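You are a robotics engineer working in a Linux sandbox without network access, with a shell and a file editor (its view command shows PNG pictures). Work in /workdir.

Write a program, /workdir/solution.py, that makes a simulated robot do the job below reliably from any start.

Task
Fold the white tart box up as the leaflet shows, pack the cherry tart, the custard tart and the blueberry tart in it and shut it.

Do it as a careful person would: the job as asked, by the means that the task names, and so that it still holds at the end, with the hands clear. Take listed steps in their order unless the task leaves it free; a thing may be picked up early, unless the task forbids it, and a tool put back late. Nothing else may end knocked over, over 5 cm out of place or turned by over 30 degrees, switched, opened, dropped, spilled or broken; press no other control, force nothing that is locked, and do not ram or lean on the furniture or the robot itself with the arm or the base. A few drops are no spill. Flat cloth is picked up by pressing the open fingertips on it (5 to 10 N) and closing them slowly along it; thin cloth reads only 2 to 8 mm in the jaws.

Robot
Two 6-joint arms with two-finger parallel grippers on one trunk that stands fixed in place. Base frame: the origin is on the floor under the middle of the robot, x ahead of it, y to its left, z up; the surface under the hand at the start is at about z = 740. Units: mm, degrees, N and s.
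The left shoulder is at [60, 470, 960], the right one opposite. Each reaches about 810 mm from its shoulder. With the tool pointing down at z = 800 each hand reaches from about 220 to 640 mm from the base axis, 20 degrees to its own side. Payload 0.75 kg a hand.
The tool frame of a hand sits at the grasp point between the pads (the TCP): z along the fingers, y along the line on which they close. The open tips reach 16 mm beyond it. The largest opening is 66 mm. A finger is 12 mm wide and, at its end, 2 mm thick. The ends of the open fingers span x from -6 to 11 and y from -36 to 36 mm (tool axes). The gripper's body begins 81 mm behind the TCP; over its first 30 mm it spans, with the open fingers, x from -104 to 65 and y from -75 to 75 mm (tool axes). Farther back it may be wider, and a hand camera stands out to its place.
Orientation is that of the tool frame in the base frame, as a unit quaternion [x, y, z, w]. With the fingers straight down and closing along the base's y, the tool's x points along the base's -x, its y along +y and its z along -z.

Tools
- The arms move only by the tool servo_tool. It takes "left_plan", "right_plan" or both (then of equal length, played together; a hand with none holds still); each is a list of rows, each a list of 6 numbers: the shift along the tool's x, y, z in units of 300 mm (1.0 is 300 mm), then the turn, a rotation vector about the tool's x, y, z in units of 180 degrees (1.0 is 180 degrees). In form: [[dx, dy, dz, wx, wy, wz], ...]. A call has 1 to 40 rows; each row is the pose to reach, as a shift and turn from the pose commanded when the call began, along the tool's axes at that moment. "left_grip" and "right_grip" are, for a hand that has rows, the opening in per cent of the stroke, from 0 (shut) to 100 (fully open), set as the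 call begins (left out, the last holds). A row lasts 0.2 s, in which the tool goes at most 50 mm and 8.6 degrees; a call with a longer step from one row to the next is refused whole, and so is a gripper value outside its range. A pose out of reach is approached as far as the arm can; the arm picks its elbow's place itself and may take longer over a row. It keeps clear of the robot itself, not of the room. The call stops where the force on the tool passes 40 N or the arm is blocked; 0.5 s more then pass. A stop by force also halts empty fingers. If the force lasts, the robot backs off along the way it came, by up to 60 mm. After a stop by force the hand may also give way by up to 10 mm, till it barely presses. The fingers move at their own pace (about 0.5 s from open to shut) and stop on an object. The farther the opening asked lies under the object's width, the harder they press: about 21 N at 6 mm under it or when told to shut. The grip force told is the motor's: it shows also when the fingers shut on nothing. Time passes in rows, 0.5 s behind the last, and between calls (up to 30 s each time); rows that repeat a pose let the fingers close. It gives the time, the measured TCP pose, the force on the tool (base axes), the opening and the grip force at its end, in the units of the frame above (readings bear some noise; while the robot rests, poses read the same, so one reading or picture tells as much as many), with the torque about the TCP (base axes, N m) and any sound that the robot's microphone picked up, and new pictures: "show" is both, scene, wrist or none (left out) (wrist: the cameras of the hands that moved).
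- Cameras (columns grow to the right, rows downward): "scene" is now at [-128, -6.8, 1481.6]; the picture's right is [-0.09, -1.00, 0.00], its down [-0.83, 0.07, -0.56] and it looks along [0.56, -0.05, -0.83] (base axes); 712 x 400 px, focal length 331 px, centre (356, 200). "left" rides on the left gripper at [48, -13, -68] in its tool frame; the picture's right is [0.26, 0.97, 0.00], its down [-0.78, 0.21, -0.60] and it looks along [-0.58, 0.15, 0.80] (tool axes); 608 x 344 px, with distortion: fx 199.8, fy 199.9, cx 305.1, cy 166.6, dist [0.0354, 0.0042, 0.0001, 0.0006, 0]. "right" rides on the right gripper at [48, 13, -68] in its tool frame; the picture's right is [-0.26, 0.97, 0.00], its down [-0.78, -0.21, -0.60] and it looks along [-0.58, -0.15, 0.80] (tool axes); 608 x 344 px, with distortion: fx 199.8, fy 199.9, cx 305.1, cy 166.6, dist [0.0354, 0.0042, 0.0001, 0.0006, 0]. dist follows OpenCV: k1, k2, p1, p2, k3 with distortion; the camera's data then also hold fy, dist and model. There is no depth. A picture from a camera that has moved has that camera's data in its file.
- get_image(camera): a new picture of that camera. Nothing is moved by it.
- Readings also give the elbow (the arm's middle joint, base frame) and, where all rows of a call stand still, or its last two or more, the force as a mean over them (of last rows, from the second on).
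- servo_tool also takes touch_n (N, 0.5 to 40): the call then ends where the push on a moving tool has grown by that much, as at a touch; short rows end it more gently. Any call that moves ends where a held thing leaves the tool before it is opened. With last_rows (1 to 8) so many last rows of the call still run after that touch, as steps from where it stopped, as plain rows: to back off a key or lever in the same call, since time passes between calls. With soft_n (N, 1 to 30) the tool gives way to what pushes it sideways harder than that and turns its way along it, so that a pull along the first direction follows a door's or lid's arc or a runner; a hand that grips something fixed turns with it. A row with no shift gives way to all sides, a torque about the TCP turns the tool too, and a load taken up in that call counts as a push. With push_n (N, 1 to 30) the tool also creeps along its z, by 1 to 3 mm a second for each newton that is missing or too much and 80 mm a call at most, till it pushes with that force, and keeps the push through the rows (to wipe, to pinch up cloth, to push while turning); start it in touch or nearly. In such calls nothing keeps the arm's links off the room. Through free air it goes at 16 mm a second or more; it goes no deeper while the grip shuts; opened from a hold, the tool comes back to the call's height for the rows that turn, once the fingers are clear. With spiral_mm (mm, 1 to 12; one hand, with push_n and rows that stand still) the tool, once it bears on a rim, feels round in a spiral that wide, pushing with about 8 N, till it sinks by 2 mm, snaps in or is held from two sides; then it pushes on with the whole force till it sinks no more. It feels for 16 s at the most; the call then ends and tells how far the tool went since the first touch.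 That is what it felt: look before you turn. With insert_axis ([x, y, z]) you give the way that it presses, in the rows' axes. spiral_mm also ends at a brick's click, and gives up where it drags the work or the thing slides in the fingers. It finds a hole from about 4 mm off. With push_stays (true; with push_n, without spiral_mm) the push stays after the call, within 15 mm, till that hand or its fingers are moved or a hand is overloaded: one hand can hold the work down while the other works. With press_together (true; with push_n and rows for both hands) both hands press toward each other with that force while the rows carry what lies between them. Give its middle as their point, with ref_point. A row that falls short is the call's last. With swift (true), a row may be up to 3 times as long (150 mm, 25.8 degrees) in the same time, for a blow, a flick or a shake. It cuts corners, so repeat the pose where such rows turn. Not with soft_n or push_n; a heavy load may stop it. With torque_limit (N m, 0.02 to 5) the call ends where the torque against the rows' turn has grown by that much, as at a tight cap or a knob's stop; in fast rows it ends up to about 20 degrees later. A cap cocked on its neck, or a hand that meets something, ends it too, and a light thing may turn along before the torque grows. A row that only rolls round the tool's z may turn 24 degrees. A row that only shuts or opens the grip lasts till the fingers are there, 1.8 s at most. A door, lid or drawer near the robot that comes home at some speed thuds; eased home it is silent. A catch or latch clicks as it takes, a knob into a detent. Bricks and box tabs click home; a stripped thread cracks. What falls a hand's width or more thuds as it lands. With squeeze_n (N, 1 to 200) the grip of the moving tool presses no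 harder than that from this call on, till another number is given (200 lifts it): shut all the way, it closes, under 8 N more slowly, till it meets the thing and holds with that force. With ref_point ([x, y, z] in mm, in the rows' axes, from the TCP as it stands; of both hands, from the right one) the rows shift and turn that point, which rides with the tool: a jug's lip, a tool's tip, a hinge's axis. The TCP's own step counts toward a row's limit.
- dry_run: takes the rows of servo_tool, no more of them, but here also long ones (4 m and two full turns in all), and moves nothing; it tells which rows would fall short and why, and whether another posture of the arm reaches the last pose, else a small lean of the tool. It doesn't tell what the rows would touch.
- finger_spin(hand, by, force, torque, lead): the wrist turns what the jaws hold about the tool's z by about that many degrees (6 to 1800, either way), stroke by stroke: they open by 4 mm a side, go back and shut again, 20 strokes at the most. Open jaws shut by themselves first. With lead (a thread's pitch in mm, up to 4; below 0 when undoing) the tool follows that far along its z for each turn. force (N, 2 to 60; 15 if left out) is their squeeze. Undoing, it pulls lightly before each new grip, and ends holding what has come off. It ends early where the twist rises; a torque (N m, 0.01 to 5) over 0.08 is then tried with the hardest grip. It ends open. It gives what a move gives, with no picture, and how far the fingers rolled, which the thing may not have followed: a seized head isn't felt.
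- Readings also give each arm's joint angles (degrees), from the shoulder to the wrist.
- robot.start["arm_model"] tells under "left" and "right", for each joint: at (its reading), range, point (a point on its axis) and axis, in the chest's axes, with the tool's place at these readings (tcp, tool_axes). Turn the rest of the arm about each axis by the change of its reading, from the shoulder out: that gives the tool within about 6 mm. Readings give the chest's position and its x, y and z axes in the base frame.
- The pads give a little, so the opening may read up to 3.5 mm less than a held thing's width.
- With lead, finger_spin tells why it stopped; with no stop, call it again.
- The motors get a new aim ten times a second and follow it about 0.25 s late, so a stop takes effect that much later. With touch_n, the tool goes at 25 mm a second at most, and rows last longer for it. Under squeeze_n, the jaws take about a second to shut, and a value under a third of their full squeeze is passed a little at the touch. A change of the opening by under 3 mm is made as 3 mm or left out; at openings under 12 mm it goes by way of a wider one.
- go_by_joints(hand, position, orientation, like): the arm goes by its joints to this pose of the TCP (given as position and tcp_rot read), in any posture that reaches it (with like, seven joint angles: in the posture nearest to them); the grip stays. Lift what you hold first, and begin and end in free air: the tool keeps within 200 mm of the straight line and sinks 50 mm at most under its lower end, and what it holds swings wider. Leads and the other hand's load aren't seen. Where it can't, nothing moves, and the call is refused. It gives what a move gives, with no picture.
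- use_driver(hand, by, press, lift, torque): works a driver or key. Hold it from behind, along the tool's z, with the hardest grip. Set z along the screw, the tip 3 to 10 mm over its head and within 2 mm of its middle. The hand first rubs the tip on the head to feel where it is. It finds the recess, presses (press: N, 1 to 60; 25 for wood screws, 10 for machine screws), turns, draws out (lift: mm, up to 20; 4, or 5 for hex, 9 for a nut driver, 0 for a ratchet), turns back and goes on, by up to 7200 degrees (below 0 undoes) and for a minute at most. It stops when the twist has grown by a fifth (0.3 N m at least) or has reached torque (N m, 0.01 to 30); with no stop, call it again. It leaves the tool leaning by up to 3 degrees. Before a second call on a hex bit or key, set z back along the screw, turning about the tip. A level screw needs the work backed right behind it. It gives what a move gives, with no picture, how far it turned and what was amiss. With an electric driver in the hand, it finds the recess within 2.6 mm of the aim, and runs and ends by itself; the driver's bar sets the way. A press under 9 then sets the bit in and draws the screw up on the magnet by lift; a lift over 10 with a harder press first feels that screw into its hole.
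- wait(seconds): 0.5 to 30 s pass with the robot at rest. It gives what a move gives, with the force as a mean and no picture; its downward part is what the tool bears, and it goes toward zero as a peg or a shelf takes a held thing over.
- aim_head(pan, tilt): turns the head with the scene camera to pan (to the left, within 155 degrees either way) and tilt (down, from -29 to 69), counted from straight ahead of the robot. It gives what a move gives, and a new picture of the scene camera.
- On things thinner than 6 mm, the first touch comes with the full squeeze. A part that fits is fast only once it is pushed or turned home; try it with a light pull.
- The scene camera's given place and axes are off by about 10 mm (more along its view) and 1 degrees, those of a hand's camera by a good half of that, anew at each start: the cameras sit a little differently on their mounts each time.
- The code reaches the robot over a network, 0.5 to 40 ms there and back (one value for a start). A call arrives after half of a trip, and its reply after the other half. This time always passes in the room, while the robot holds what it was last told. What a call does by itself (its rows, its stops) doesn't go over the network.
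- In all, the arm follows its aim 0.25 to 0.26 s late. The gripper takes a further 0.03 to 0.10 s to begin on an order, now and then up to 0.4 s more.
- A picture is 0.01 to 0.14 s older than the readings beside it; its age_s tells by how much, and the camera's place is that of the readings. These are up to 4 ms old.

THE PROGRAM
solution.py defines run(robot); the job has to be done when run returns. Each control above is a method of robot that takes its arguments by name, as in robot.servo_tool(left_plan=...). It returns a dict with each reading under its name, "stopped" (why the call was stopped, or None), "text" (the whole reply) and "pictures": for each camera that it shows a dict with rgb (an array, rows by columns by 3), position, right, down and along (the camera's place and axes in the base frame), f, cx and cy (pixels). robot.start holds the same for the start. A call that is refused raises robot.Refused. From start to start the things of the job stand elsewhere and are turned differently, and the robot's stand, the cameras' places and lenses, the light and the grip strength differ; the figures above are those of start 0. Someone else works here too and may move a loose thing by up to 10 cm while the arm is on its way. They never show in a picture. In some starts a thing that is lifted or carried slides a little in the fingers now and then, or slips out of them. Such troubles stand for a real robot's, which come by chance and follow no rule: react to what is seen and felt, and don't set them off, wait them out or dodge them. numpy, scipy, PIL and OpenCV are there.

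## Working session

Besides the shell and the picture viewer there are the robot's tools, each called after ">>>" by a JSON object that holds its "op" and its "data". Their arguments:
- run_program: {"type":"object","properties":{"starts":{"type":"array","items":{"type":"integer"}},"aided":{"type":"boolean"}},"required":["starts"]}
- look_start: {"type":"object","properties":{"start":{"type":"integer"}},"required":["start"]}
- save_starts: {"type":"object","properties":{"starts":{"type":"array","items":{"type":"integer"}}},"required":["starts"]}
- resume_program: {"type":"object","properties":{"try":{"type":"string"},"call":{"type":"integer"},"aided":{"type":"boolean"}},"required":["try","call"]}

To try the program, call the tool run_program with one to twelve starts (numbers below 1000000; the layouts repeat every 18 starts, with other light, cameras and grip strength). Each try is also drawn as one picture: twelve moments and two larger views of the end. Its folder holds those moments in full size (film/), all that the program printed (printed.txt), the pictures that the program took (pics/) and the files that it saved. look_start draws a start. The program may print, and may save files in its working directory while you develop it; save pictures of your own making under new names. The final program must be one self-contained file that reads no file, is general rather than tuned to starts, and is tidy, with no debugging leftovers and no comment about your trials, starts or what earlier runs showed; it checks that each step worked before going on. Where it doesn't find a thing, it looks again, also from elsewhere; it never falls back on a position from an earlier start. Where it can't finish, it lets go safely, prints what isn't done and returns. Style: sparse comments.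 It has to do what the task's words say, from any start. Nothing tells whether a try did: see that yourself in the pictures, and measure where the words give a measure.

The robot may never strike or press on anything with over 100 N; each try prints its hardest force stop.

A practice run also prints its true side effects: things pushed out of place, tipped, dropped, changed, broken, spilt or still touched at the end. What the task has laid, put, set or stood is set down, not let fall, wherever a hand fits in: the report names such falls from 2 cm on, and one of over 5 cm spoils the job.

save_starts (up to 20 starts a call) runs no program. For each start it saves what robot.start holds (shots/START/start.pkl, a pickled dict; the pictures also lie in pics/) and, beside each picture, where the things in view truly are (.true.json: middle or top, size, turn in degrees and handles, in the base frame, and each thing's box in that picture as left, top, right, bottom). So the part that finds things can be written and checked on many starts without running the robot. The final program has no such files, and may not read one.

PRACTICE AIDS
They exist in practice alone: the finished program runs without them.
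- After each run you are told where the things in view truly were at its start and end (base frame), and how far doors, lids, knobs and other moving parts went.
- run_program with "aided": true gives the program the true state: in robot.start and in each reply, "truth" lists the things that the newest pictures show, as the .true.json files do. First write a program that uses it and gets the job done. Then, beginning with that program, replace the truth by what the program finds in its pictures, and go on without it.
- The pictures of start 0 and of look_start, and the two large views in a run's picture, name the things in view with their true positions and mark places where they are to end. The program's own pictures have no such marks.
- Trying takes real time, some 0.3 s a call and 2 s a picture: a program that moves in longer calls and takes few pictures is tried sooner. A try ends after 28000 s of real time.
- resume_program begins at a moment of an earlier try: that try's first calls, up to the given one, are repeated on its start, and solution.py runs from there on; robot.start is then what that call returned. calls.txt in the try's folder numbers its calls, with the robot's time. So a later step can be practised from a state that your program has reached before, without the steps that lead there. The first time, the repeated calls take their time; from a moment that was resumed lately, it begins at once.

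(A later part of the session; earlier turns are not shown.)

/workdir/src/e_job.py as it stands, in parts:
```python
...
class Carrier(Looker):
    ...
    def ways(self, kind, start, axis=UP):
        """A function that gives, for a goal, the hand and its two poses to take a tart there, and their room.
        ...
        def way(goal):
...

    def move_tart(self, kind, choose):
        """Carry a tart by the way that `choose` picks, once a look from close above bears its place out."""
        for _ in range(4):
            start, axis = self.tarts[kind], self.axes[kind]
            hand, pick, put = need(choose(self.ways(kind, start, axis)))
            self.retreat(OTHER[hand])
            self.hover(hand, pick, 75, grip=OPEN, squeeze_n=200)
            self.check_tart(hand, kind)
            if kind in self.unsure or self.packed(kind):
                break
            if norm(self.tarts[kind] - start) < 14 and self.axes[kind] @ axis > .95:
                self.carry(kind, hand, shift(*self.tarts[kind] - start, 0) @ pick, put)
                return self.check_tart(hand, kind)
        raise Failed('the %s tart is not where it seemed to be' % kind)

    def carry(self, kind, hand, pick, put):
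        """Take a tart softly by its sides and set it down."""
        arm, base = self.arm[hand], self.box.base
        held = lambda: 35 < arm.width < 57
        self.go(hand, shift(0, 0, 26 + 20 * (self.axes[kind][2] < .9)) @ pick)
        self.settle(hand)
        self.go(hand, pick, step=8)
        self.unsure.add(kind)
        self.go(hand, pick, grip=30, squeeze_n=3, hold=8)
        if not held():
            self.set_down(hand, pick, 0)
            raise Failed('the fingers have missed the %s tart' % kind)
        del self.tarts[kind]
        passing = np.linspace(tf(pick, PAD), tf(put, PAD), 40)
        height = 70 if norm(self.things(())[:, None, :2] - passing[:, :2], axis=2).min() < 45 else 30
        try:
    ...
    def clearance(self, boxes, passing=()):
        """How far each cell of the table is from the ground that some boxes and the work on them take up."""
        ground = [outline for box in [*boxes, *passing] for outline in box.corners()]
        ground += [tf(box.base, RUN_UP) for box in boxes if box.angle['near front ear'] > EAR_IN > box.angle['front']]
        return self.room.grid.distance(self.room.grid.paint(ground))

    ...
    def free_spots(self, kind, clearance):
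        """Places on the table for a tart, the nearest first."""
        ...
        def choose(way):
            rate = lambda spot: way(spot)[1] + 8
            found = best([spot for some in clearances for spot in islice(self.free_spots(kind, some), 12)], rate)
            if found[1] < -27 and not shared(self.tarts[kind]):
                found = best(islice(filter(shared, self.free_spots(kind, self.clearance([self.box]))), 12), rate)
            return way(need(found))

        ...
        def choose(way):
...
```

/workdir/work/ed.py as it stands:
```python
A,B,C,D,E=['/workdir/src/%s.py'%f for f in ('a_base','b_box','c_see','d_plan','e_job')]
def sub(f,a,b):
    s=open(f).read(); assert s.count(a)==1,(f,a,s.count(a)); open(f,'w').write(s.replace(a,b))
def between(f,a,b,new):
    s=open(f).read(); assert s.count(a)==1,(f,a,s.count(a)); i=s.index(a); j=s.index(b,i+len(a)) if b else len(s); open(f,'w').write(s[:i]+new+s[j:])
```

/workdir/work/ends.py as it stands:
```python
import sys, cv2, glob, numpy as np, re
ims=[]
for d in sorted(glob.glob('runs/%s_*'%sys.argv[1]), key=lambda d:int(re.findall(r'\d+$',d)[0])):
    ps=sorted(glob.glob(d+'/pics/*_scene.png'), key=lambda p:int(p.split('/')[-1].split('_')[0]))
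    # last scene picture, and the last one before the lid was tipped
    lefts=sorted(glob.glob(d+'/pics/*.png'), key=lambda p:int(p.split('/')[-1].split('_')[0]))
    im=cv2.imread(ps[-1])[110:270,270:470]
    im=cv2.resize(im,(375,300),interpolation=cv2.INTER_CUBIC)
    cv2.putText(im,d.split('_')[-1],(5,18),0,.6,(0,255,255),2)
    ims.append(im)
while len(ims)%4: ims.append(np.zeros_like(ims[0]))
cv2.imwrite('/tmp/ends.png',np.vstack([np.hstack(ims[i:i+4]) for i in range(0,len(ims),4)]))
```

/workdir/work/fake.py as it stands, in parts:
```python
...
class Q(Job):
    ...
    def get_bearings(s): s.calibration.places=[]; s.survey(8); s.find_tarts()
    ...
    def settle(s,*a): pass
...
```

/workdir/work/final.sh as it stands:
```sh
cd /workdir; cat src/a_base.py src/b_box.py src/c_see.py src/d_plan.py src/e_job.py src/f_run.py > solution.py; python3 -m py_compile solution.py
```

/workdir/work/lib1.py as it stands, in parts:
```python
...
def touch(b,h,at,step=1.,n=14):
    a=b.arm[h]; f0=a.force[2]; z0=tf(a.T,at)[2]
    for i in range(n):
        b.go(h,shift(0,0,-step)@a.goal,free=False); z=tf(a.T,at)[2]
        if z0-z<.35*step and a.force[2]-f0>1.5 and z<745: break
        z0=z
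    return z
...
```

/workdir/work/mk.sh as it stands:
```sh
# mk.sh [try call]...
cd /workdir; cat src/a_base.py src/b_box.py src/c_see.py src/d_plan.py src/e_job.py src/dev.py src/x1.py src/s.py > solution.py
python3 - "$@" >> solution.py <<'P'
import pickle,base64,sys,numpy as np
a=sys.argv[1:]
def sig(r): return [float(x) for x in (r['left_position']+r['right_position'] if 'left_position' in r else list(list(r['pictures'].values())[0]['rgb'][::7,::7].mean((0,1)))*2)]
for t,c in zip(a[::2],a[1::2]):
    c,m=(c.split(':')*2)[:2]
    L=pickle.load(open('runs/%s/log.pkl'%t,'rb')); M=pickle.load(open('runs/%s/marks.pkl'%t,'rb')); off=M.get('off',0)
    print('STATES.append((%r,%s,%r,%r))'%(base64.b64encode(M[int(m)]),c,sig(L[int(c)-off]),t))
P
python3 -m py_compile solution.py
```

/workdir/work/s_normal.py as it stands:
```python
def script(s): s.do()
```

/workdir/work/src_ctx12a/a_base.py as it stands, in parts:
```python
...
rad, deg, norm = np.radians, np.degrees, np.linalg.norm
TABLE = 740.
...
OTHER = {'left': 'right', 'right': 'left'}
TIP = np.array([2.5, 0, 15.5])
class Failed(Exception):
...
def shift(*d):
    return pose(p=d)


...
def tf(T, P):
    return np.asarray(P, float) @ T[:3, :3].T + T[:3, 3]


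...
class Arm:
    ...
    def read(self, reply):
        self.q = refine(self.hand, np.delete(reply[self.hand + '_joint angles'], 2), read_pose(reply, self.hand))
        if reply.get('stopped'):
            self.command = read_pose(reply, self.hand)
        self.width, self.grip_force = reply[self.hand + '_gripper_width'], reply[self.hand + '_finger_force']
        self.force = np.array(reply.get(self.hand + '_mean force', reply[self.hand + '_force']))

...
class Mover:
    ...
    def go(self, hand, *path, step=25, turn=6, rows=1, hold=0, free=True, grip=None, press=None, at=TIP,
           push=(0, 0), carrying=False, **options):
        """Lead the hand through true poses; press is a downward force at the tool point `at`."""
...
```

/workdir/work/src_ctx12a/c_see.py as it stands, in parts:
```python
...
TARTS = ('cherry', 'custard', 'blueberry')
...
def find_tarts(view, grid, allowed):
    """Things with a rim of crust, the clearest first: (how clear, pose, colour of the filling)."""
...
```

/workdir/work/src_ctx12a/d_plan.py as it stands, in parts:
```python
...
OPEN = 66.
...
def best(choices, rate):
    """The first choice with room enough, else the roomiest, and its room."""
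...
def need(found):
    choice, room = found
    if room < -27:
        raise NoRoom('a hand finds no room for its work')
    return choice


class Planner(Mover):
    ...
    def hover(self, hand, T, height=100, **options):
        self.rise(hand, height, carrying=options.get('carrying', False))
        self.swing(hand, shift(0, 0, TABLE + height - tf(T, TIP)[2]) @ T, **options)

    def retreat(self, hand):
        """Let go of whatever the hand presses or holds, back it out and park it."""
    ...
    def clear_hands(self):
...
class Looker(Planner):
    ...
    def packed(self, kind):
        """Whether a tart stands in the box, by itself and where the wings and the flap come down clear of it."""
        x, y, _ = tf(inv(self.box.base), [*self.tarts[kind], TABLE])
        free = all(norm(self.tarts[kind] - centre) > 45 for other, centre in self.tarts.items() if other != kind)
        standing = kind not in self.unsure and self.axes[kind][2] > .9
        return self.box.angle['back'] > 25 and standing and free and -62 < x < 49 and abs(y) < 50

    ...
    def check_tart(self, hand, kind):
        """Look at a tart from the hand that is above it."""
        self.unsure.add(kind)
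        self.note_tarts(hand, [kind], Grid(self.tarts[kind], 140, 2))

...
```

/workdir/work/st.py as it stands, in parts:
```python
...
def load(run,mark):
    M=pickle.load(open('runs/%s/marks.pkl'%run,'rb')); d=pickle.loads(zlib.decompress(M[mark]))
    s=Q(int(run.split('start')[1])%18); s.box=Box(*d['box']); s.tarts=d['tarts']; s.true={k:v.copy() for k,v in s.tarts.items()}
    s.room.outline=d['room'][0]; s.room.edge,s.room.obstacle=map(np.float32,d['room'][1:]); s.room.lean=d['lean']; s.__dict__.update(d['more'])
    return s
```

```bash
cd /workdir && grep -n -B6 -A2 "provoke failed" runs/083_start76/printed.txt | cut -c1-170; python - <<'EOF'
import pickle,numpy as np
L=pickle.load(open('runs/083_start76/log.pkl','rb'))
last=None
for i,e in enumerate(L):
    for t in e.get('truth') or []:
        if t['name']=='custard tart':
            c=np.round(t['centre'])
            if last is None or abs(c-last).max()>1 or 285<i<312: print(i,e.get('call'),list(e.get('pictures',{})),c)
            last=c
for i in range(290,306):
    e=L[i]
    if 'right_position' in e: print(i,e['call'],e['clock'],np.round(e['right_position']),e['right_gripper_width'],np.round(e['right_force']))
EOF
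```

```text
13-# 233 (395 57 -100) ns=30 nfe=0 nbe=0 err [ 1.9 -1.5 -0.2] sh0.89
14-# 257 (395 57 -101) ns=86 nfe=-10 nbe=-10 err [ 1.  -1.2 -0.4] sh0.87
15-# 280 (394 58 -102) ns=93 nfe=-37 nbe=-37 err [ 1.2 -1.1 -0.2] sh0.78
16-  slide 285 to (354 65 -102)
17-  carry 300 custard right [ 592. -274.] -> [508.  58.] slants [33, 33]
18-    w 30.1
19:provoke failed the fingers have missed the custard tart
20-== 308 raise the inner wall t488
21-  slide 309 to (435 -15 -82)
0 None ['scene', 'right', 'left'] [ 588. -271.  751.]
286 servo_tool [] [ 588. -271.  751.]
287 servo_tool [] [ 588. -271.  751.]
288 get_image ['scene'] [ 588. -271.  751.]
289 get_image ['left'] [ 588. -271.  751.]
290 servo_tool [] [ 588. -271.  751.]
291 servo_tool [] [ 588. -271.  751.]
292 servo_tool [] [ 588. -271.  751.]
293 servo_tool [] [ 588. -271.  751.]
294 servo_tool [] [ 588. -271.  751.]
295 servo_tool [] [ 588. -271.  751.]
296 servo_tool [] [ 588. -271.  751.]
297 get_image ['scene'] [ 588. -271.  751.]
298 servo_tool [] [ 588. -271.  751.]
299 servo_tool [] [ 588. -271.  751.]
300 get_image ['right'] [ 588. -271.  751.]
301 servo_tool [] [ 561. -360.  751.]
302 servo_tool [] [ 561. -360.  751.]
303 servo_tool [] [ 561. -360.  751.]
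304 servo_tool [] [ 561. -360.  751.]
305 servo_tool [] [ 561. -360.  751.]
306 servo_tool [] [ 561. -360.  751.]
307 servo_tool [] [ 561. -360.  751.]
308 get_image ['scene'] [ 561. -360.  751.]
309 get_image ['scene'] [ 561. -360.  751.]
310 servo_tool [] [ 561. -360.  751.]
311 servo_tool [] [ 561. -360.  751.]
799 servo_tool [] [ 562. -362.  751.]
800 servo_tool [] [ 562. -362.  818.]
801 servo_tool [] [405. -42. 816.]
803 servo_tool [] [405. -45. 778.]
804 servo_tool [] [406. -44. 781.]
807 servo_tool [] [405. -45. 755.]
862 servo_tool [] [408. -45. 754.]
290 servo_tool 483.8 [ 303. -436.  965.] 65.9 [ 1. -0.  0.]
291 servo_tool 486.9 [ 303. -436.  965.] 65.9 [ 0. -0. -1.]
292 servo_tool 491.0 [ 303. -436.  965.] 65.9 [0. 0. 0.]
293 servo_tool 492.5 [ 303. -436.  965.] 65.9 [-1.  1.  0.]
294 servo_tool 494.0 [ 303. -436.  965.] 65.9 [ 0.  0. -0.]
295 servo_tool 495.2 [ 303. -436.  965.] 65.9 [-0.  0.  0.]
296 servo_tool 500.5 [ 303. -436.  965.] 65.9 [ 0. -0. -0.]
298 servo_tool 501.9 [ 302. -436.  964.] 65.9 [-0. -2. -0.]
299 servo_tool 504.8 [ 584. -273.  832.] 65.9 [-3. -2.  0.]
301 servo_tool 506.2 [ 588. -271.  788.] 65.9 [-1.  0. -1.]
302 servo_tool 508.1 [ 589. -271.  763.] 65.9 [ 2.  2. -1.]
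303 servo_tool 510.8 [ 587. -270.  761.] 30.1 [-1. -0. -1.]
304 servo_tool 512.4 [ 587. -270.  761.] 63.0 [-2. -0. -1.]
305 servo_tool 514.1 [ 588. -271.  848.] 63.0 [ 2.  1. -0.]
```

```bash
cd /workdir && cat > /tmp/jumps.py <<'EOF'
import pickle,numpy as np,glob
for f in sorted(glob.glob('runs/0[6-8]*/log.pkl')):
    try: L=pickle.load(open(f,'rb'))
    except Exception: continue
    last={}; prev=None
    for i,e in enumerate(L):
        if 'right_position' not in e: continue
        for t in e.get('truth') or []:
            n=t['name']
            if n in('custard tart','cherry tart','blueberry tart','white tart box'):
                c=np.array(t['centre'])
                if n in last and last[n][1]==prev and np.linalg.norm(c-last[n][0])>12 and abs(c[2]-last[n][0][2])<1.5 and c[2]<756:
                    h=min(('left','right'),key=lambda h:np.linalg.norm(np.array(e[h+'_position'])-last[n][0]))
                    p,q=np.array(e[h+'_position']),np.array(L[prev][h+'_position'])
                    if min(p[2],q[2])>775 and max(e[h+'_finger_force'],L[prev][h+'_finger_force'])<1.5:
                        print(f[5:16],i,n[:9],'jump %.0f'%np.linalg.norm(c-last[n][0]),'hand dist %.0f -> %.0f'%(np.linalg.norm(q-last[n][0]),np.linalg.norm(p-last[n][0])))
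                last[n]=c,i
        prev=i
EOF
timeout 550 python /tmp/jumps.py | head -40; df -h /workdir | tail -1
```

```text
070_start36 779 cherry ta jump 71 hand dist 354 -> 79
070_start38 740 cherry ta jump 59 hand dist 82 -> 39
070_start53 194 blueberry jump 54 hand dist 83 -> 37
075_start61 133 blueberry jump 59 hand dist 78 -> 39
075_start67 401 cherry ta jump 83 hand dist 135 -> 103
075_start69 855 cherry ta jump 81 hand dist 434 -> 82
075_start69 857 cherry ta jump 18 hand dist 113 -> 113
079_start73 399 blueberry jump 69 hand dist 79 -> 36
079_start79 179 custard t jump 85 hand dist 82 -> 31
083_start76 301 custard t jump 93 hand dist 81 -> 37
/dev/vda        252G   15G   67G  19% /
```

```bash
cd /workdir && python - <<'EOF'
exec(open('work/ed.py').read())
between(E,"    def move_tart(self, kind, choose):","    def carry(self",'''    def move_tart(self, kind, choose):
        """Carry a tart by the way that `choose` picks, if it is still in its place as the hand comes down."""
        def in_place():
            self.check_tart(hand, kind)
            return kind not in self.unsure and norm(self.tarts[kind] - start) < 14 and self.axes[kind] @ axis > .95

        for _ in range(4):
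            start, axis = self.tarts[kind], self.axes[kind]
            hand, pick, put = need(choose(self.ways(kind, start, axis)))
            self.retreat(OTHER[hand])
            self.hover(hand, pick, 75, grip=OPEN, squeeze_n=200)
            if in_place():
                start, pick = self.tarts[kind], shift(*self.tarts[kind] - start, 0) @ pick
                self.go(hand, shift(0, 0, 26 + 20 * (axis[2] < .9)) @ pick)
                self.settle(hand)
                if in_place():
                    self.carry(kind, hand, pick, put)
                    return self.check_tart(hand, kind)
            if kind in self.unsure or self.packed(kind):
                break
        raise Failed('the %s tart is not where it seemed to be' % kind)

''')
sub(E,"""        self.go(hand, shift(0, 0, 26 + 20 * (self.axes[kind][2] < .9)) @ pick)
        self.settle(hand)
        self.go(hand, pick, step=8)
""","""        self.go(hand, pick, step=8)
""")
EOF
cat > src/s.py <<'EOF'
def script(s):
    s.get_bearings()
    check=s.check_tart
    def chk(hand,kind):
        before=s.tarts[kind].copy(); check(hand,kind)
        print('  look h%.0f'%(tf(s.arm[hand].goal,TIP)[2]-TABLE),'LOST' if kind in s.unsure else (s.tarts[kind]-before).round(1),'' if s.axes[kind][2]>.9 else 'TIPPED',end=';')
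    s.check_tart=chk
    for kind in TARTS*2:
        s.find_tarts(); here=s.tarts[kind]
        try: s.move_tart(kind,lambda way:way(best([p for p in islice(s.free_spots(kind,s.clearance([s.box])),14) if norm(p-here)>30],lambda p:way(p)[1]+8)[0]))
        except Failed as e: print('F',e)
        print()
    s.clear_hands()
EOF
bash work/mk.sh && cp work/s_normal.py src/s.py
```

```text
(no output)
```

>>> {"op": "run_program", "data": {"starts": [86,88,91,90]}}

```text
start 86: the program ran to its end; ended at 301 s after 181 calls; force stops 0; side effects: none; picture: runs/084_start86/film.png
truly, at the start (base frame, mm): white tart box middle [446.0, 53.0, 741.0], turned -29.0 degrees; cherry tart middle [426.0, -257.0, 751.0], turned 104.0 degrees; white tart box inside top [447.0, 54.0, 743.0], turned -29.0 degrees; custard tart middle [523.0, -220.0, 751.0], turned 117.0 degrees; blueberry tart middle [655.0, -172.0, 751.0], turned -50.0 degrees; white tart box left front ear middle [294.0, 5.0, 741.0], turned to -0.0 degrees (shut 90.0, open 0.0); white tart box left side middle [349.0, 106.0, 741.0], turned to -0.0 degrees (shut 90.0, open 0.0); white tart box front wall middle [391.0, -49.0, 741.0], turned to -0.0 degrees (shut 90.0, open 0.0); white tart box inner wall middle [362.0, -101.0, 741.0], turned to -0.0 degrees (shut 90.0, open 0.0); white tart box wall top middle [376.0, -75.0, 741.0], turned to -0.0 degrees (shut 90.0, open 0.0); white tart box right front ear middle [488.0, -101.0, 741.0], turned to -0.0 degrees (shut 90.0, open 0.0); white tart box left back ear middle [404.0, 207.0, 741.0], turned to 0.0 degrees (shut 90.0, open 0.0); white tart box back wall middle [502.0, 154.0, 741.0], turned to -0.0 degrees (shut 90.0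, open 0.0); white tart box right side middle [543.0, 0.0, 741.0], turned to -0.0 degrees (shut 90.0, open 0.0); white tart box right back ear middle [598.0, 101.0, 741.0], turned to 0.0 degrees (shut 90.0, open 0.0); white tart box left lid wing middle [469.0, 302.0, 741.0], turned to 0.0 degrees (shut 90.0, open 0.0)
truly, at the end (base frame, mm): white tart box middle [446.0, 53.0, 741.0], turned -29.0 degrees; cherry tart middle [424.0, -215.0, 751.0], turned 113.0 degrees; white tart box inside top [447.0, 54.0, 743.0], turned -29.0 degrees; custard tart middle [561.0, -284.0, 751.0], turned 107.0 degrees; blueberry tart middle [613.0, -229.0, 751.0], turned -53.0 degrees; white tart box left lid wing middle [469.0, 302.0, 741.0], turned to 0.0 degrees (shut 90.0, open 0.0); white tart box left back ear middle [404.0, 207.0, 741.0], turned to 0.0 degrees (shut 90.0, open 0.0); white tart box lid middle [555.0, 251.0, 741.0], turned to 0.0 degrees (shut 90.0, open 0.0); white tart box lid flap middle [606.0, 344.0, 741.0], turned to 0.0 degrees (shut 90.0, open 0.0); white tart box left side middle [349.0, 106.0, 741.0], turned to -0.0 degrees (shut 90.0, open 0.0); white tart box inner wall middle [362.0, -101.0, 741.0], turned to -0.0 degrees (shut 90.0, open 0.0); white tart box back wall middle [502.0, 154.0, 741.0], turned to -0.0 degrees (shut 90.0, open 0.0); white tart box wall top middle [376.0, -75.0, 741.0], turned to -0.0 degrees (shut 90.0, open 0.0); white tart box right front ear middle [488.0, -101.0, 741.0], turned to -0.0 degrees (shut 90.0, open 0.0)
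truly, parts that move: white tart box left front ear turns from 90 (shut) to 0 (open) degrees: -0 at the start, -0 to -0 on the way, -0 at the end; white tart box left side turns from 90 (shut) to 0 (open) degrees: -0 at the start, -0 to -0 on the way, -0 at the end; white tart box front wall turns from 90 (shut) to 0 (open) degrees: -0 at the start, -0 to -0 on the way, -0 at the end; white tart box inner wall turns from 90 (shut) to 0 (open) degrees: -0 at the start, -0 to -0 on the way, -0 at the end; white tart box wall top turns from 90 (shut) to 0 (open) degrees: -0 at the start, -0 to -0 on the way, -0 at the end; white tart box right front ear turns from 90 (shut) to 0 (open) degrees: -0 at the start, -0 to -0 on the way, -0 at the end; white tart box left back ear turns from 90 (shut) to 0 (open) degrees: 0 at the start, 0 to 0 on the way, 0 at the end; white tart box back wall turns from 90 (shut) to 0 (open) degrees: -0 at the start, -0 to -0 on the way, -0 at the end
  survey 6 (433.2 43.9 -118.7) 
  look h75 [ 0. -2.] ;  look h31 [0. 0.] ;  carry 63 cherry right [ 428. -258.] -> [ 405. -235.] slants [8, 8]
  look h90 [-2. -2.] ;
  look h75 [0. 0.] ;  look h31 [0. 0.] ;  carry 84 custard right [ 525. -222.] -> [ 545. -250.] slants [8, 8]
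  look h90 [ 0. -2.] ;
  look h75 [ 3.5 -0.5] ;  look h32 [1.5 0. ] ;  carry 104 blueberry right [ 658. -173.] -> [ 595. -200.] slants [33, 33]
  look h90 [ 0. -2.] ;
  look h75 [0. 0.] ;  look h31 [1.5 0. ] ;  carry 127 cherry right [ 403. -237.] -> [ 425. -215.] slants [8, 8]
  look h90 [ 0.  -0.5] ;
  look h75 [0.  1.5] ;  look h31 [0. 0.] ;  carry 147 custard right [ 545. -250.] -> [ 565. -285.] slants [8, 8]
  look h90 [-2.5 -0.5] ;
  look h75 [-0.5  0. ] ;  look h31 [0. 0.] ;  carry 167 blueberry right [ 594. -202.] -> [ 615. -230.] slants [8, 8]
  look h90 [ 0.  -0.5] ;
calls 181 real 310

start 88: the program ran to its end; ended at 278 s after 182 calls; force stops 0; side effects: none; picture: runs/084_start88/film.png
truly, at the start (base frame, mm): white tart box middle [363.0, 350.0, 741.0], turned 70.0 degrees; cherry tart middle [478.0, 130.0, 751.0], turned -104.0 degrees; white tart box inside top [362.0, 350.0, 743.0], turned 70.0 degrees; custard tart middle [562.0, -8.0, 751.0], turned 80.0 degrees; blueberry tart middle [368.0, 55.0, 751.0], turned 75.0 degrees; white tart box back wall middle [255.0, 390.0, 741.0], turned to -0.0 degrees (shut 90.0, open 0.0); white tart box left side middle [325.0, 246.0, 741.0], turned to -0.0 degrees (shut 90.0, open 0.0); white tart box left back ear middle [217.0, 286.0, 741.0], turned to 0.0 degrees (shut 90.0, open 0.0); white tart box right side middle [401.0, 454.0, 741.0], turned to -0.0 degrees (shut 90.0, open 0.0); white tart box right back ear middle [293.0, 493.0, 741.0], turned to 0.0 degrees (shut 90.0, open 0.0); white tart box front wall middle [472.0, 310.0, 741.0], turned to -0.0 degrees (shut 90.0, open 0.0); white tart box left front ear middle [433.0, 207.0, 741.0], turned to -0.0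 degrees (shut 90.0, open 0.0); white tart box lid middle [151.0, 428.0, 741.0], turned to 0.0 degrees (shut 90.0, open 0.0); white tart box wall top middle [500.0, 300.0, 741.0], turned to -0.0 degrees (shut 90.0, open 0.0); white tart box right front ear middle [509.0, 414.0, 741.0], turned to -0.0 degrees (shut 90.0, open 0.0); white tart box inner wall middle [528.0, 290.0, 741.0], turned to -0.0 degrees (shut 90.0, open 0.0)
truly, at the end (base frame, mm): white tart box middle [363.0, 350.0, 741.0], turned 70.0 degrees; cherry tart middle [474.0, 134.0, 751.0], turned -115.0 degrees; white tart box inside top [362.0, 350.0, 743.0], turned 70.0 degrees; custard tart middle [474.0, -81.0, 751.0], turned 77.0 degrees; blueberry tart middle [415.0, 59.0, 751.0], turned 109.0 degrees; white tart box right back ear middle [293.0, 493.0, 741.0], turned to 0.0 degrees (shut 90.0, open 0.0); white tart box back wall middle [255.0, 390.0, 741.0], turned to -0.0 degrees (shut 90.0, open 0.0); white tart box right side middle [401.0, 454.0, 741.0], turned to -0.0 degrees (shut 90.0, open 0.0); white tart box right lid wing middle [182.0, 523.0, 741.0], turned to 0.0 degrees (shut 90.0, open 0.0); white tart box lid middle [151.0, 428.0, 741.0], turned to 0.0 degrees (shut 90.0, open 0.0); white tart box left back ear middle [217.0, 286.0, 741.0], turned to 0.0 degrees (shut 90.0, open 0.0); white tart box left side middle [325.0, 246.0, 741.0], turned to -0.0 degrees (shut 90.0, open 0.0); white tart box right front ear middle [509.0, 414.0, 741.0], turned to -0.0 degrees (shut 90.0, open 0.0); white tart box front wall middle [472.0, 310.0, 741.0], turned to -0.0 degrees (shut 90.0, open 0.0); leaflet middle [573.0, 525.0, 873.0], turned -34.0 degrees; white tart box wall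 top middle [500.0, 300.0, 741.0], turned to -0.0 degrees (shut 90.0, open 0.0)
truly, parts that move: white tart box back wall turns from 90 (shut) to 0 (open) degrees: -0 at the start, -0 to -0 on the way, -0 at the end; white tart box left side turns from 90 (shut) to 0 (open) degrees: -0 at the start, -0 to -0 on the way, -0 at the end; white tart box left back ear turns from 90 (shut) to 0 (open) degrees: 0 at the start, 0 to 0 on the way, 0 at the end; white tart box right side turns from 90 (shut) to 0 (open) degrees: -0 at the start, -0 to -0 on the way, -0 at the end; white tart box right back ear turns from 90 (shut) to 0 (open) degrees: 0 at the start, 0 to 0 on the way, 0 at the end; white tart box front wall turns from 90 (shut) to 0 (open) degrees: -0 at the start, -0 to -0 on the way, -0 at the end; white tart box left front ear turns from 90 (shut) to 0 (open) degrees: -0 at the start, -0 to -0 on the way, -0 at the end; white tart box lid turns from 90 (shut) to 0 (open) degrees: 0 at the start, 0 to 0 on the way, 0 at the end
  survey 6 (352.8 350.9 -19.5) 
  sight rejected left 25
  look h75 [ 0. -2.] ;  look h31 [0. 0.] ;  carry 58 cherry left [482. 128.] -> [460. 100.] slants [8, 8]
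  look h90 [0. 2.] ;
  look h75 [ 2. -4.] ;  look h33 [ 3.5 -1.5] ;  carry 78 custard left [570. -13.] -> [505. -65.] slants [42, 42]
  look h90 LOST ;
  look h75 [ 0. -2.] ;  look h31 [1.5 0. ] ;  carry 101 blueberry left [372.  53.] -> [400.  75.] slants [8, 8]
  look h90 [-2.  2.] ;
  look h75 [1.5 0. ] ;  look h31 [0. 0.] ;  carry 125 cherry left [462. 102.] -> [480. 130.] slants [8, 8]
  look h90 [-0.5  2. ] ;
  look h75 [0. 0.] ;  look h31 [0.  1.5] ;  carry 149 custard right [502. -58.] -> [480. -80.] slants [8, 8]
  look h90 [-2.  -0.5] ;
  look h75 [ 0. -2.] ;  look h31 [0. 0.] ;  carry 171 blueberry left [398.  75.] -> [420.  55.] slants [8, 8]
  look h90 [-0.5  2. ] ;
calls 182 real 303

start 91: the program ran to its end; ended at 283 s after 181 calls; force stops 0; side effects: none; picture: runs/084_start91/film.png
truly, at the start (base frame, mm): white tart box middle [388.0, 39.0, 741.0], turned -6.0 degrees; cherry tart middle [397.0, -339.0, 751.0], turned 87.0 degrees; white tart box inside top [388.0, 41.0, 743.0], turned -6.0 degrees; custard tart middle [274.0, -266.0, 751.0], turned -176.0 degrees; blueberry tart middle [498.0, -368.0, 751.0], turned -64.0 degrees; white tart box inner wall middle [369.0, -135.0, 741.0], turned to -0.0 degrees (shut 90.0, open 0.0); white tart box left side middle [278.0, 51.0, 741.0], turned to -0.0 degrees (shut 90.0, open 0.0); white tart box wall top middle [372.0, -105.0, 741.0], turned to -0.0 degrees (shut 90.0, open 0.0); white tart box left front ear middle [265.0, -63.0, 741.0], turned to -0.0 degrees (shut 90.0, open 0.0); white tart box left back ear middle [290.0, 166.0, 741.0], turned to 0.0 degrees (shut 90.0, open 0.0); white tart box front wall middle [375.0, -76.0, 741.0], turned to -0.0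 degrees (shut 90.0, open 0.0); white tart box back wall middle [400.0, 154.0, 741.0], turned to -0.0 degrees (shut 90.0, open 0.0); white tart box right front ear middle [485.0, -87.0, 741.0], turned to -0.0 degrees (shut 90.0, open 0.0); white tart box right side middle [498.0, 28.0, 741.0], turned to -0.0 degrees (shut 90.0, open 0.0); white tart box left lid wing middle [312.0, 278.0, 741.0], turned to 0.0 degrees (shut 90.0, open 0.0); white tart box right back ear middle [510.0, 142.0, 741.0], turned to 0.0 degrees (shut 90.0, open 0.0)
truly, at the end (base frame, mm): white tart box middle [388.0, 39.0, 741.0], turned -6.0 degrees; cherry tart middle [436.0, -384.0, 751.0], turned 78.0 degrees; white tart box inside top [388.0, 41.0, 743.0], turned -6.0 degrees; custard tart middle [324.0, -273.0, 751.0], turned 135.0 degrees; blueberry tart middle [537.0, -427.0, 751.0], turned -73.0 degrees; white tart box lid flap middle [423.0, 370.0, 741.0], turned to 0.0 degrees (shut 90.0, open 0.0); white tart box left lid wing middle [312.0, 278.0, 741.0], turned to 0.0 degrees (shut 90.0, open 0.0); white tart box lid middle [412.0, 264.0, 741.0], turned to 0.0 degrees (shut 90.0, open 0.0); white tart box right lid wing middle [512.0, 257.0, 741.0], turned to 0.0 degrees (shut 90.0, open 0.0); white tart box left back ear middle [290.0, 166.0, 741.0], turned to 0.0 degrees (shut 90.0, open 0.0); white tart box back wall middle [400.0, 154.0, 741.0], turned to -0.0 degrees (shut 90.0, open 0.0); white tart box inner wall middle [369.0, -135.0, 741.0], turned to -0.0 degrees (shut 90.0, open 0.0); white tart box wall top middle [372.0, -105.0, 741.0], turned to -0.0 degrees (shut 90.0, open 0.0); white tart box right back ear middle [510.0, 142.0, 741.0], turned to 0.0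 degrees (shut 90.0, open 0.0); white tart box front wall middle [375.0, -76.0, 741.0], turned to -0.0 degrees (shut 90.0, open 0.0); white tart box left front ear middle [265.0, -63.0, 741.0], turned to -0.0 degrees (shut 90.0, open 0.0)
truly, parts that move: white tart box inner wall turns from 90 (shut) to 0 (open) degrees: -0 at the start, -0 to -0 on the way, -0 at the end; white tart box left side turns from 90 (shut) to 0 (open) degrees: -0 at the start, -0 to -0 on the way, -0 at the end; white tart box wall top turns from 90 (shut) to 0 (open) degrees: -0 at the start, -0 to -0 on the way, -0 at the end; white tart box left front ear turns from 90 (shut) to 0 (open) degrees: -0 at the start, -0 to -0 on the way, -0 at the end; white tart box left back ear turns from 90 (shut) to 0 (open) degrees: 0 at the start, 0 to 0 on the way, 0 at the end; white tart box front wall turns from 90 (shut) to 0 (open) degrees: -0 at the start, -0 to -0 on the way, -0 at the end; white tart box back wall turns from 90 (shut) to 0 (open) degrees: -0 at the start, -0 to -0 on the way, -0 at the end; white tart box right front ear turns from 90 (shut) to 0 (open) degrees: -0 at the start, -0 to -0 on the way, -0 at the end
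  survey 6 (388.3 33.6 -96.8) 
  sight rejected left 25
  sight rejected right 46
  look h75 [0. 2.] ;  look h31 [1.5 0. ] ;  carry 60 cherry right [ 395. -336.] -> [ 415. -360.] slants [8, 8]
  look h90 [-0.5  2. ] ;
  look h75 [0. 2.] ;  look h31 [ 0.  -1.5] ;  carry 83 custard right [ 272. -263.] -> [ 295. -290.] slants [8, 8]
  look h90 [0.5 0. ] ;
  look h75 [1.5 2. ] ;  look h31 [0. 0.] ;  carry 101 blueberry right [ 496. -364.] -> [ 515. -395.] slants [8, 8]
  look h90 [-2.  0.] ;
  look h75 [0. 0.] ;  look h31 [0. 0.] ;  carry 124 cherry right [ 414. -358.] -> [ 435. -380.] slants [8, 8]
  look h90 [-0.5 -0.5] ;
  look h75 [1.5 0. ] ;  look h31 [0. 0.] ;  carry 147 custard right [ 297. -290.] -> [ 325. -270.] slants [8, 8]
  look h90 [-4.  0.] ;
  look h75 [0. 0.] ;  look h31 [ 1.5 -1.5] ;  carry 167 blueberry right [ 513. -395.] -> [ 535. -425.] slants [8, 8]
  look h90 [0.  0.5] ;
calls 181 real 306

start 90: the program ran to its end; ended at 286 s after 188 calls; force stops 0; side effects: none; picture: runs/084_start90/film.png
truly, at the start (base frame, mm): white tart box middle [405.0, 266.0, 741.0], turned 67.0 degrees; cherry tart middle [355.0, 38.0, 751.0], turned 77.0 degrees; white tart box inside top [404.0, 267.0, 743.0], turned 67.0 degrees; custard tart middle [522.0, -59.0, 751.0], turned 163.0 degrees; blueberry tart middle [615.0, 45.0, 751.0], turned -29.0 degrees; leaflet middle [589.0, 468.0, 873.0], turned -38.0 degrees; white tart box right side middle [449.0, 368.0, 741.0], turned to -0.0 degrees (shut 90.0, open 0.0); white tart box right back ear middle [343.0, 413.0, 741.0], turned to 0.0 degrees (shut 90.0, open 0.0); white tart box right front ear middle [555.0, 322.0, 741.0], turned to -0.0 degrees (shut 90.0, open 0.0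); white tart box back wall middle [299.0, 312.0, 741.0], turned to -0.0 degrees (shut 90.0, open 0.0); white tart box front wall middle [511.0, 221.0, 741.0], turned to -0.0 degrees (shut 90.0, open 0.0); white tart box left front ear middle [467.0, 119.0, 741.0], turned to -0.0 degrees (shut 90.0, open 0.0); white tart box left side middle [361.0, 165.0, 741.0], turned to -0.0 degrees (shut 90.0, open 0.0); white tart box wall top middle [539.0, 209.0, 741.0], turned to -0.0 degrees (shut 90.0, open 0.0); white tart box inner wall middle [566.0, 197.0, 741.0], turned to -0.0 degrees (shut 90.0, open 0.0); white tart box right lid wing middle [234.0, 449.0, 741.0], turned to 0.0 degrees (shut 90.0, open 0.0)
truly, at the end (base frame, mm): white tart box middle [405.0, 266.0, 741.0], turned 67.0 degrees; cherry tart middle [303.0, 39.0, 751.0], turned 72.0 degrees; white tart box inside top [404.0, 267.0, 743.0], turned 67.0 degrees; custard tart middle [490.0, -80.0, 751.0], turned 165.0 degrees; blueberry tart middle [470.0, 46.0, 751.0], turned -55.0 degrees; white tart box right back ear middle [343.0, 413.0, 741.0], turned to 0.0 degrees (shut 90.0, open 0.0); white tart box right lid wing middle [234.0, 449.0, 741.0], turned to 0.0 degrees (shut 90.0, open 0.0); white tart box lid middle [197.0, 356.0, 741.0], turned to 0.0 degrees (shut 90.0, open 0.0); white tart box back wall middle [299.0, 312.0, 741.0], turned to -0.0 degrees (shut 90.0, open 0.0); white tart box right side middle [449.0, 368.0, 741.0], turned to -0.0 degrees (shut 90.0, open 0.0); leaflet middle [589.0, 468.0, 873.0], turned -38.0 degrees; white tart box left back ear middle [256.0, 211.0, 741.0], turned to 0.0 degrees (shut 90.0, open 0.0); white tart box right front ear middle [555.0,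 322.0, 741.0], turned to -0.0 degrees (shut 90.0, open 0.0); white tart box left side middle [361.0, 165.0, 741.0], turned to -0.0 degrees (shut 90.0, open 0.0); white tart box front wall middle [511.0, 221.0, 741.0], turned to -0.0 degrees (shut 90.0, open 0.0); white tart box wall top middle [539.0, 209.0, 741.0], turned to -0.0 degrees (shut 90.0, open 0.0)
truly, parts that move: white tart box right side turns from 90 (shut) to 0 (open) degrees: -0 at the start, -0 to -0 on the way, -0 at the end; white tart box right back ear turns from 90 (shut) to 0 (open) degrees: 0 at the start, 0 to 0 on the way, 0 at the end; white tart box right front ear turns from 90 (shut) to 0 (open) degrees: -0 at the start, -0 to -0 on the way, -0 at the end; white tart box back wall turns from 90 (shut) to 0 (open) degrees: -0 at the start, -0 to -0 on the way, -0 at the end; white tart box front wall turns from 90 (shut) to 0 (open) degrees: -0 at the start, -0 to -0 on the way, -0 at the end; white tart box left front ear turns from 90 (shut) to 0 (open) degrees: -0 at the start, -0 to -0 on the way, -0 at the end; white tart box left side turns from 90 (shut) to 0 (open) degrees: -0 at the start, -0 to -0 on the way, -0 at the end; white tart box wall top turns from 90 (shut) to 0 (open) degrees: -0 at the start, -0 to -0 on the way, -0 at the end
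  survey 6 (392.1 268.7 -23.5) 
  sight rejected right 35
  sight rejected right 37
  sight rejected right 39
  sight rejected right 41
  sight rejected right 43
  look h75 [-2. -2.] ;  look h31 [0. 0.] ;  carry 61 cherry left [356.  30.] -> [335.  10.] slants [8, 8]
  look h90 [-0.5  0. ] ;
  look h75 [-2.  2.] ;  look h31 [1.5 0. ] ;  carry 84 custard right [522. -66.] -> [ 525. -105.] slants [16, 16]
  look h90 [0. 0.] ;
  look h75 [ 0. -4.] ;  look h33 [ 3.5 -1.5] ;  carry 107 blueberry left [616.  31.] -> [535.  60.] slants [42, 42]
  look h90 [ 0.  -1.5] ;
  look h75 [0. 0.] ;  look h31 [0. 0.] ;  carry 130 cherry left [334.  10.] -> [305.  30.] slants [8, 8]
  look h90 [-2.  2.] ;
  look h75 [0. 0.] ;  look h31 [1.5 0. ] ;  carry 153 custard right [ 525. -105.] -> [490. -85.] slants [8, 8]
  look h90 [-2.5 -2. ] ;
  look h75 [0. 2.] ;  look h31 [0. 0.] ;  carry 174 blueberry left [535.  60.] -> [475.  35.] slants [16, 16]
  look h90 [-4.  2.] ;
calls 188 real 309
```

```bash
cd /workdir && export OMP_NUM_THREADS=1; bash work/final.sh && cp solution.py work/final_v2.py && rm -rf work/src_ctx12b && cp -r src work/src_ctx12b && awk 'length>120' solution.py | wc -l && (python -m pyflakes solution.py 2>&1 | head -5)
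timeout 560 python work/fake.py 0,1 '*range(18)' | cut -c1-250 | tail -12
```

```text
0
python3.13: No module named pyflakes
failed [] of 36 carries 5.166666666666667
```

>>> {"op": "run_program", "data": {"starts": [96,97,98,99,100,101,102,103,104,105,106,107]}}

```text
start 96: the program ran to its end; ended at 1481 s after 898 calls; force stops 0; side effects: none; picture: runs/085_start96/film.png
truly, at the start (base frame, mm): white tart box middle [398.0, 47.0, 741.0], turned 12.0 degrees; cherry tart middle [324.0, -234.0, 751.0], turned 120.0 degrees; white tart box inside top [398.0, 49.0, 743.0], turned 12.0 degrees; custard tart middle [427.0, -218.0, 751.0], turned 20.0 degrees; blueberry tart middle [676.0, -257.0, 751.0], turned 104.0 degrees; white tart box left side middle [290.0, 24.0, 741.0], turned to -0.0 degrees (shut 90.0, open 0.0); white tart box back wall middle [374.0, 160.0, 741.0], turned to -0.0 degrees (shut 90.0, open 0.0); white tart box left back ear middle [266.0, 136.0, 741.0], turned to 0.0 degrees (shut 90.0, open 0.0); white tart box front wall middle [423.0, -66.0, 741.0], turned to -0.0 degrees (shut 90.0, open 0.0); white tart box inner wall middle [435.0, -124.0, 741.0], turned to -0.0 degrees (shut 90.0, open 0.0); white tart box left front ear middle [314.0, -89.0, 741.0], turned to -0.0 degrees (shut 90.0, open 0.0); white tart box right side middle [507.0, 70.0, 741.0], turned to -0.0 degrees (shut 90.0, open 0.0); white tart box wall top middle [429.0, -95.0, 741.0], turned to -0.0 degrees (shut 90.0, open 0.0); white tart box right back ear middle [482.0, 183.0, 741.0], turned to 0.0 degrees (shut 90.0, open 0.0); white tart box right front ear middle [531.0, -42.0, 741.0], turned to -0.0 degrees (shut 90.0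, open 0.0); white tart box lid middle [351.0, 268.0, 741.0], turned to -0.0 degrees (shut 90.0, open 0.0)
truly, at the end (base frame, mm): white tart box middle [428.0, -28.0, 741.0], turned 2.0 degrees; white tart box wall top middle [431.0, -114.0, 795.0], turned to 82.2 degrees (shut 90.0, open 0.0); white tart box front wall middle [431.0, -117.0, 768.0], turned to 89.5 degrees (shut 90.0, open 0.0); white tart box inner wall middle [431.0, -110.0, 769.0], turned to 96.9 degrees (shut 90.0, open 0.0); white tart box back wall middle [424.0, 62.0, 768.0], turned to 87.8 degrees (shut 90.0, open 0.0)
truly, parts that move: white tart box left side turns from 90 (shut) to 0 (open) degrees: -0 at the start, -0 to 157.5 on the way, 89.7 at the end; white tart box back wall turns from 90 (shut) to 0 (open) degrees: -0 at the start, -0.9 to 90.5 on the way, 87.8 at the end; white tart box left back ear turns from 90 (shut) to 0 (open) degrees: 0 at the start, -67.3 to 148.7 on the way, 90 at the end; white tart box front wall turns from 90 (shut) to 0 (open) degrees: -0 at the start, -0.6 to 90.5 on the way, 89.5 at the end; white tart box inner wall turns from 90 (shut) to 0 (open) degrees: -0 at the start, -0 to 98.9 on the way, 96.9 at the end; white tart box left front ear turns from 90 (shut) to 0 (open) degrees: -0 at the start, -67.4 to 149.1 on the way, 89.6 at the end; white tart box right side turns from 90 (shut) to 0 (open) degrees: -0 at the start, -0 to 158.2 on the way, 90.1 at the end; white tart box wall top turns from 90 (shut) to 0 (open) degrees: -0 at the start, -0.8 to 97.5 on the way, 82.2 at the end
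The box is folded, packed and shut.

start 97: the program ran to its end; ended at 1712 s after 1053 calls; force stops 1, the hardest at 44 N; side effects: none; picture: runs/085_start97/film.png
truly, at the start (base frame, mm): white tart box middle [409.0, 273.0, 741.0], turned 44.0 degrees; cherry tart middle [339.0, -10.0, 751.0], turned -8.0 degrees; white tart box inside top [408.0, 275.0, 743.0], turned 44.0 degrees; custard tart middle [513.0, -42.0, 751.0], turned 33.0 degrees; blueberry tart middle [605.0, 80.0, 751.0], turned 79.0 degrees; white tart box back wall middle [328.0, 356.0, 741.0], turned to -0.0 degrees (shut 90.0, open 0.0); white tart box right back ear middle [408.0, 433.0, 741.0], turned to 0.0 degrees (shut 90.0, open 0.0); white tart box left front ear middle [411.0, 114.0, 741.0], turned to -0.0 degrees (shut 90.0, open 0.0); white tart box right side middle [488.0, 351.0, 741.0], turned to -0.0 degrees (shut 90.0, open 0.0); white tart box left back ear middle [250.0, 278.0, 741.0], turned to 0.0 degrees (shut 90.0, open 0.0); white tart box left side middle [330.0, 196.0, 741.0], turned to -0.0 degrees (shut 90.0, open 0.0); white tart box lid middle [251.0, 435.0, 741.0], turned to 0.0 degrees (shut 90.0, open 0.0); leaflet middle [591.0, 480.0, 873.0], turned -38.0 degrees; white tart box right lid wing middle [320.0, 508.0, 741.0], turned to 0.0 degrees (shut 90.0, open 0.0); white tart box left lid wing middle [177.0, 367.0, 741.0], turned to 0.0 degrees (shut 90.0, open 0.0); white tart box front wall middle [491.0, 191.0, 741.0], turned to -0.0 degrees (shut 90.0, open 0.0)
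truly, at the end (base frame, mm): white tart box middle [425.0, -18.0, 741.0], turned 14.0 degrees; leaflet middle [591.0, 480.0, 873.0], turned -38.0 degrees; white tart box wall top middle [446.0, -102.0, 795.0], turned to 80.2 degrees (shut 90.0, open 0.0); white tart box front wall middle [446.0, -105.0, 768.0], turned to 89.6 degrees (shut 90.0, open 0.0); white tart box inner wall middle [445.0, -98.0, 770.0], turned to 98.9 degrees (shut 90.0, open 0.0); white tart box back wall middle [403.0, 69.0, 768.0], turned to 87.8 degrees (shut 90.0, open 0.0); white tart box left side middle [343.0, -39.0, 768.0], turned to 90.1 degrees (shut 90.0, open 0.0)
truly, parts that move: white tart box back wall turns from 90 (shut) to 0 (open) degrees: -0 at the start, -1.1 to 90.5 on the way, 87.8 at the end; white tart box right back ear turns from 90 (shut) to 0 (open) degrees: 0 at the start, -63.5 to 151.1 on the way, 90 at the end; white tart box left front ear turns from 90 (shut) to 0 (open) degrees: -0 at the start, -69 to 149.9 on the way, 89.6 at the end; white tart box right side turns from 90 (shut) to 0 (open) degrees: -0 at the start, -0 to 156.5 on the way, 90.7 at the end; white tart box left back ear turns from 90 (shut) to 0 (open) degrees: 0 at the start, -68.9 to 149.5 on the way, 90 at the end; white tart box left side turns from 90 (shut) to 0 (open) degrees: -0 at the start, -0 to 158 on the way, 90.1 at the end; white tart box lid turns from 90 (shut) to 0 (open) degrees: 0 at the start, -1.2 to 94.5 on the way, 94.5 at the end; white tart box right lid wing turns from 90 (shut) to 0 (open) degrees: 0 at the start, 0 to 155.1 on the way, 89.6 at the end
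fold the far side: the left hand was stopped (stopped in row 2 (left hand): the force on the tool passed its limit at 44 N (the readings are from after the stop); the commanded pose is now the measured one)
The box is folded, packed and shut.

start 98: the program ran to its end; ended at 1557 s after 934 calls; force stops 0; side effects: none; picture: runs/085_start98/film.png
truly, at the start (base frame, mm): white tart box middle [397.0, 5.0, 741.0], turned -4.0 degrees; cherry tart middle [278.0, -252.0, 751.0], turned 103.0 degrees; white tart box inside top [397.0, 6.0, 743.0], turned -4.0 degrees; custard tart middle [487.0, -296.0, 751.0], turned 114.0 degrees; blueberry tart middle [589.0, -265.0, 751.0], turned 117.0 degrees; white tart box inner wall middle [385.0, -170.0, 741.0], turned to -0.0 degrees (shut 90.0, open 0.0); white tart box wall top middle [387.0, -141.0, 741.0], turned to -0.0 degrees (shut 90.0, open 0.0); white tart box left side middle [286.0, 12.0, 741.0], turned to -0.0 degrees (shut 90.0, open 0.0); white tart box front wall middle [389.0, -111.0, 741.0], turned to -0.0 degrees (shut 90.0, open 0.0); white tart box left back ear middle [294.0, 127.0, 741.0], turned to 0.0 degrees (shut 90.0, open 0.0); white tart box left front ear middle [279.0, -103.0, 741.0], turned to -0.0 degrees (shut 90.0, open 0.0); white tart box right front ear middle [499.0, -118.0, 741.0], turned to -0.0 degrees (shut 90.0, open 0.0); white tart box back wall middle [404.0, 120.0, 741.0], turned to -0.0 degrees (shut 90.0, open 0.0); white tart box right side middle [507.0, -3.0, 741.0], turned to -0.0 degrees (shut 90.0, open 0.0); white tart box left lid wing middle [312.0, 240.0, 741.0], turned to 0.0 degrees (shut 90.0, open 0.0); white tart box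 right back ear middle [514.0, 112.0, 741.0], turned to 0.0 degrees (shut 90.0, open 0.0)
truly, at the end (base frame, mm): white tart box middle [440.0, -18.0, 741.0], turned 9.0 degrees; white tart box wall top middle [453.0, -103.0, 795.0], turned to 81.7 degrees (shut 90.0, open 0.0); white tart box front wall middle [454.0, -106.0, 768.0], turned to 89.5 degrees (shut 90.0, open 0.0); white tart box inner wall middle [453.0, -99.0, 769.0], turned to 97.4 degrees (shut 90.0, open 0.0); white tart box back wall middle [427.0, 71.0, 768.0], turned to 87.8 degrees (shut 90.0, open 0.0)
truly, parts that move: white tart box inner wall turns from 90 (shut) to 0 (open) degrees: -0 at the start, -0 to 109.7 on the way, 97.4 at the end; white tart box wall top turns from 90 (shut) to 0 (open) degrees: -0 at the start, -0.5 to 97.4 on the way, 81.7 at the end; white tart box left side turns from 90 (shut) to 0 (open) degrees: -0 at the start, -0 to 157.6 on the way, 89.8 at the end; white tart box front wall turns from 90 (shut) to 0 (open) degrees: -0 at the start, -0.1 to 90.8 on the way, 89.5 at the end; white tart box left back ear turns from 90 (shut) to 0 (open) degrees: 0 at the start, -67.5 to 149.5 on the way, 90 at the end; white tart box left front ear turns from 90 (shut) to 0 (open) degrees: -0 at the start, -67.5 to 150.3 on the way, 89.6 at the end; white tart box right front ear turns from 90 (shut) to 0 (open) degrees: -0 at the start, -71.4 to 150.4 on the way, 89.6 at the end; white tart box back wall turns from 90 (shut) to 0 (open) degrees: -0 at the start, -0.7 to 90.5 on the way, 87.8 at the end
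The box is folded, packed and shut.

start 99: the program ran to its end; ended at 1508 s after 916 calls; force stops 0; side effects: none; picture: runs/085_start99/film.png
truly, at the start (base frame, mm): white tart box middle [331.0, 216.0, 741.0], turned 52.0 degrees; cherry tart middle [510.0, -100.0, 751.0], turned 136.0 degrees; white tart box inside top [330.0, 217.0, 743.0], turned 52.0 degrees; custard tart middle [456.0, -14.0, 751.0], turned 125.0 degrees; blueberry tart middle [616.0, 189.0, 751.0], turned -122.0 degrees; leaflet middle [508.0, 516.0, 873.0], turned -46.0 degrees; white tart box right side middle [399.0, 304.0, 741.0], turned to -0.0 degrees (shut 90.0, open 0.0); white tart box right front ear middle [490.0, 233.0, 741.0], turned to -0.0 degrees (shut 90.0, open 0.0); white tart box right back ear middle [308.0, 374.0, 741.0], turned to 0.0 degrees (shut 90.0, open 0.0); white tart box left front ear middle [354.0, 58.0, 741.0], turned to -0.0 degrees (shut 90.0, open 0.0); white tart box front wall middle [422.0, 145.0, 741.0], turned to -0.0 degrees (shut 90.0, open 0.0); white tart box wall top middle [446.0, 127.0, 741.0], turned to -0.0 degrees (shut 90.0, open 0.0); white tart box back wall middle [239.0, 287.0, 741.0], turned to -0.0 degrees (shut 90.0, open 0.0); white tart box inner wall middle [469.0, 109.0, 741.0], turned to -0.0 degrees (shut 90.0, open 0.0); white tart box left side middle [263.0, 129.0, 741.0], turned to -0.0 degrees (shut 90.0, open 0.0); white tart box right lid wing middle [211.0, 436.0, 741.0], turned to 0.0 degrees (shut 90.0, open 0.0)
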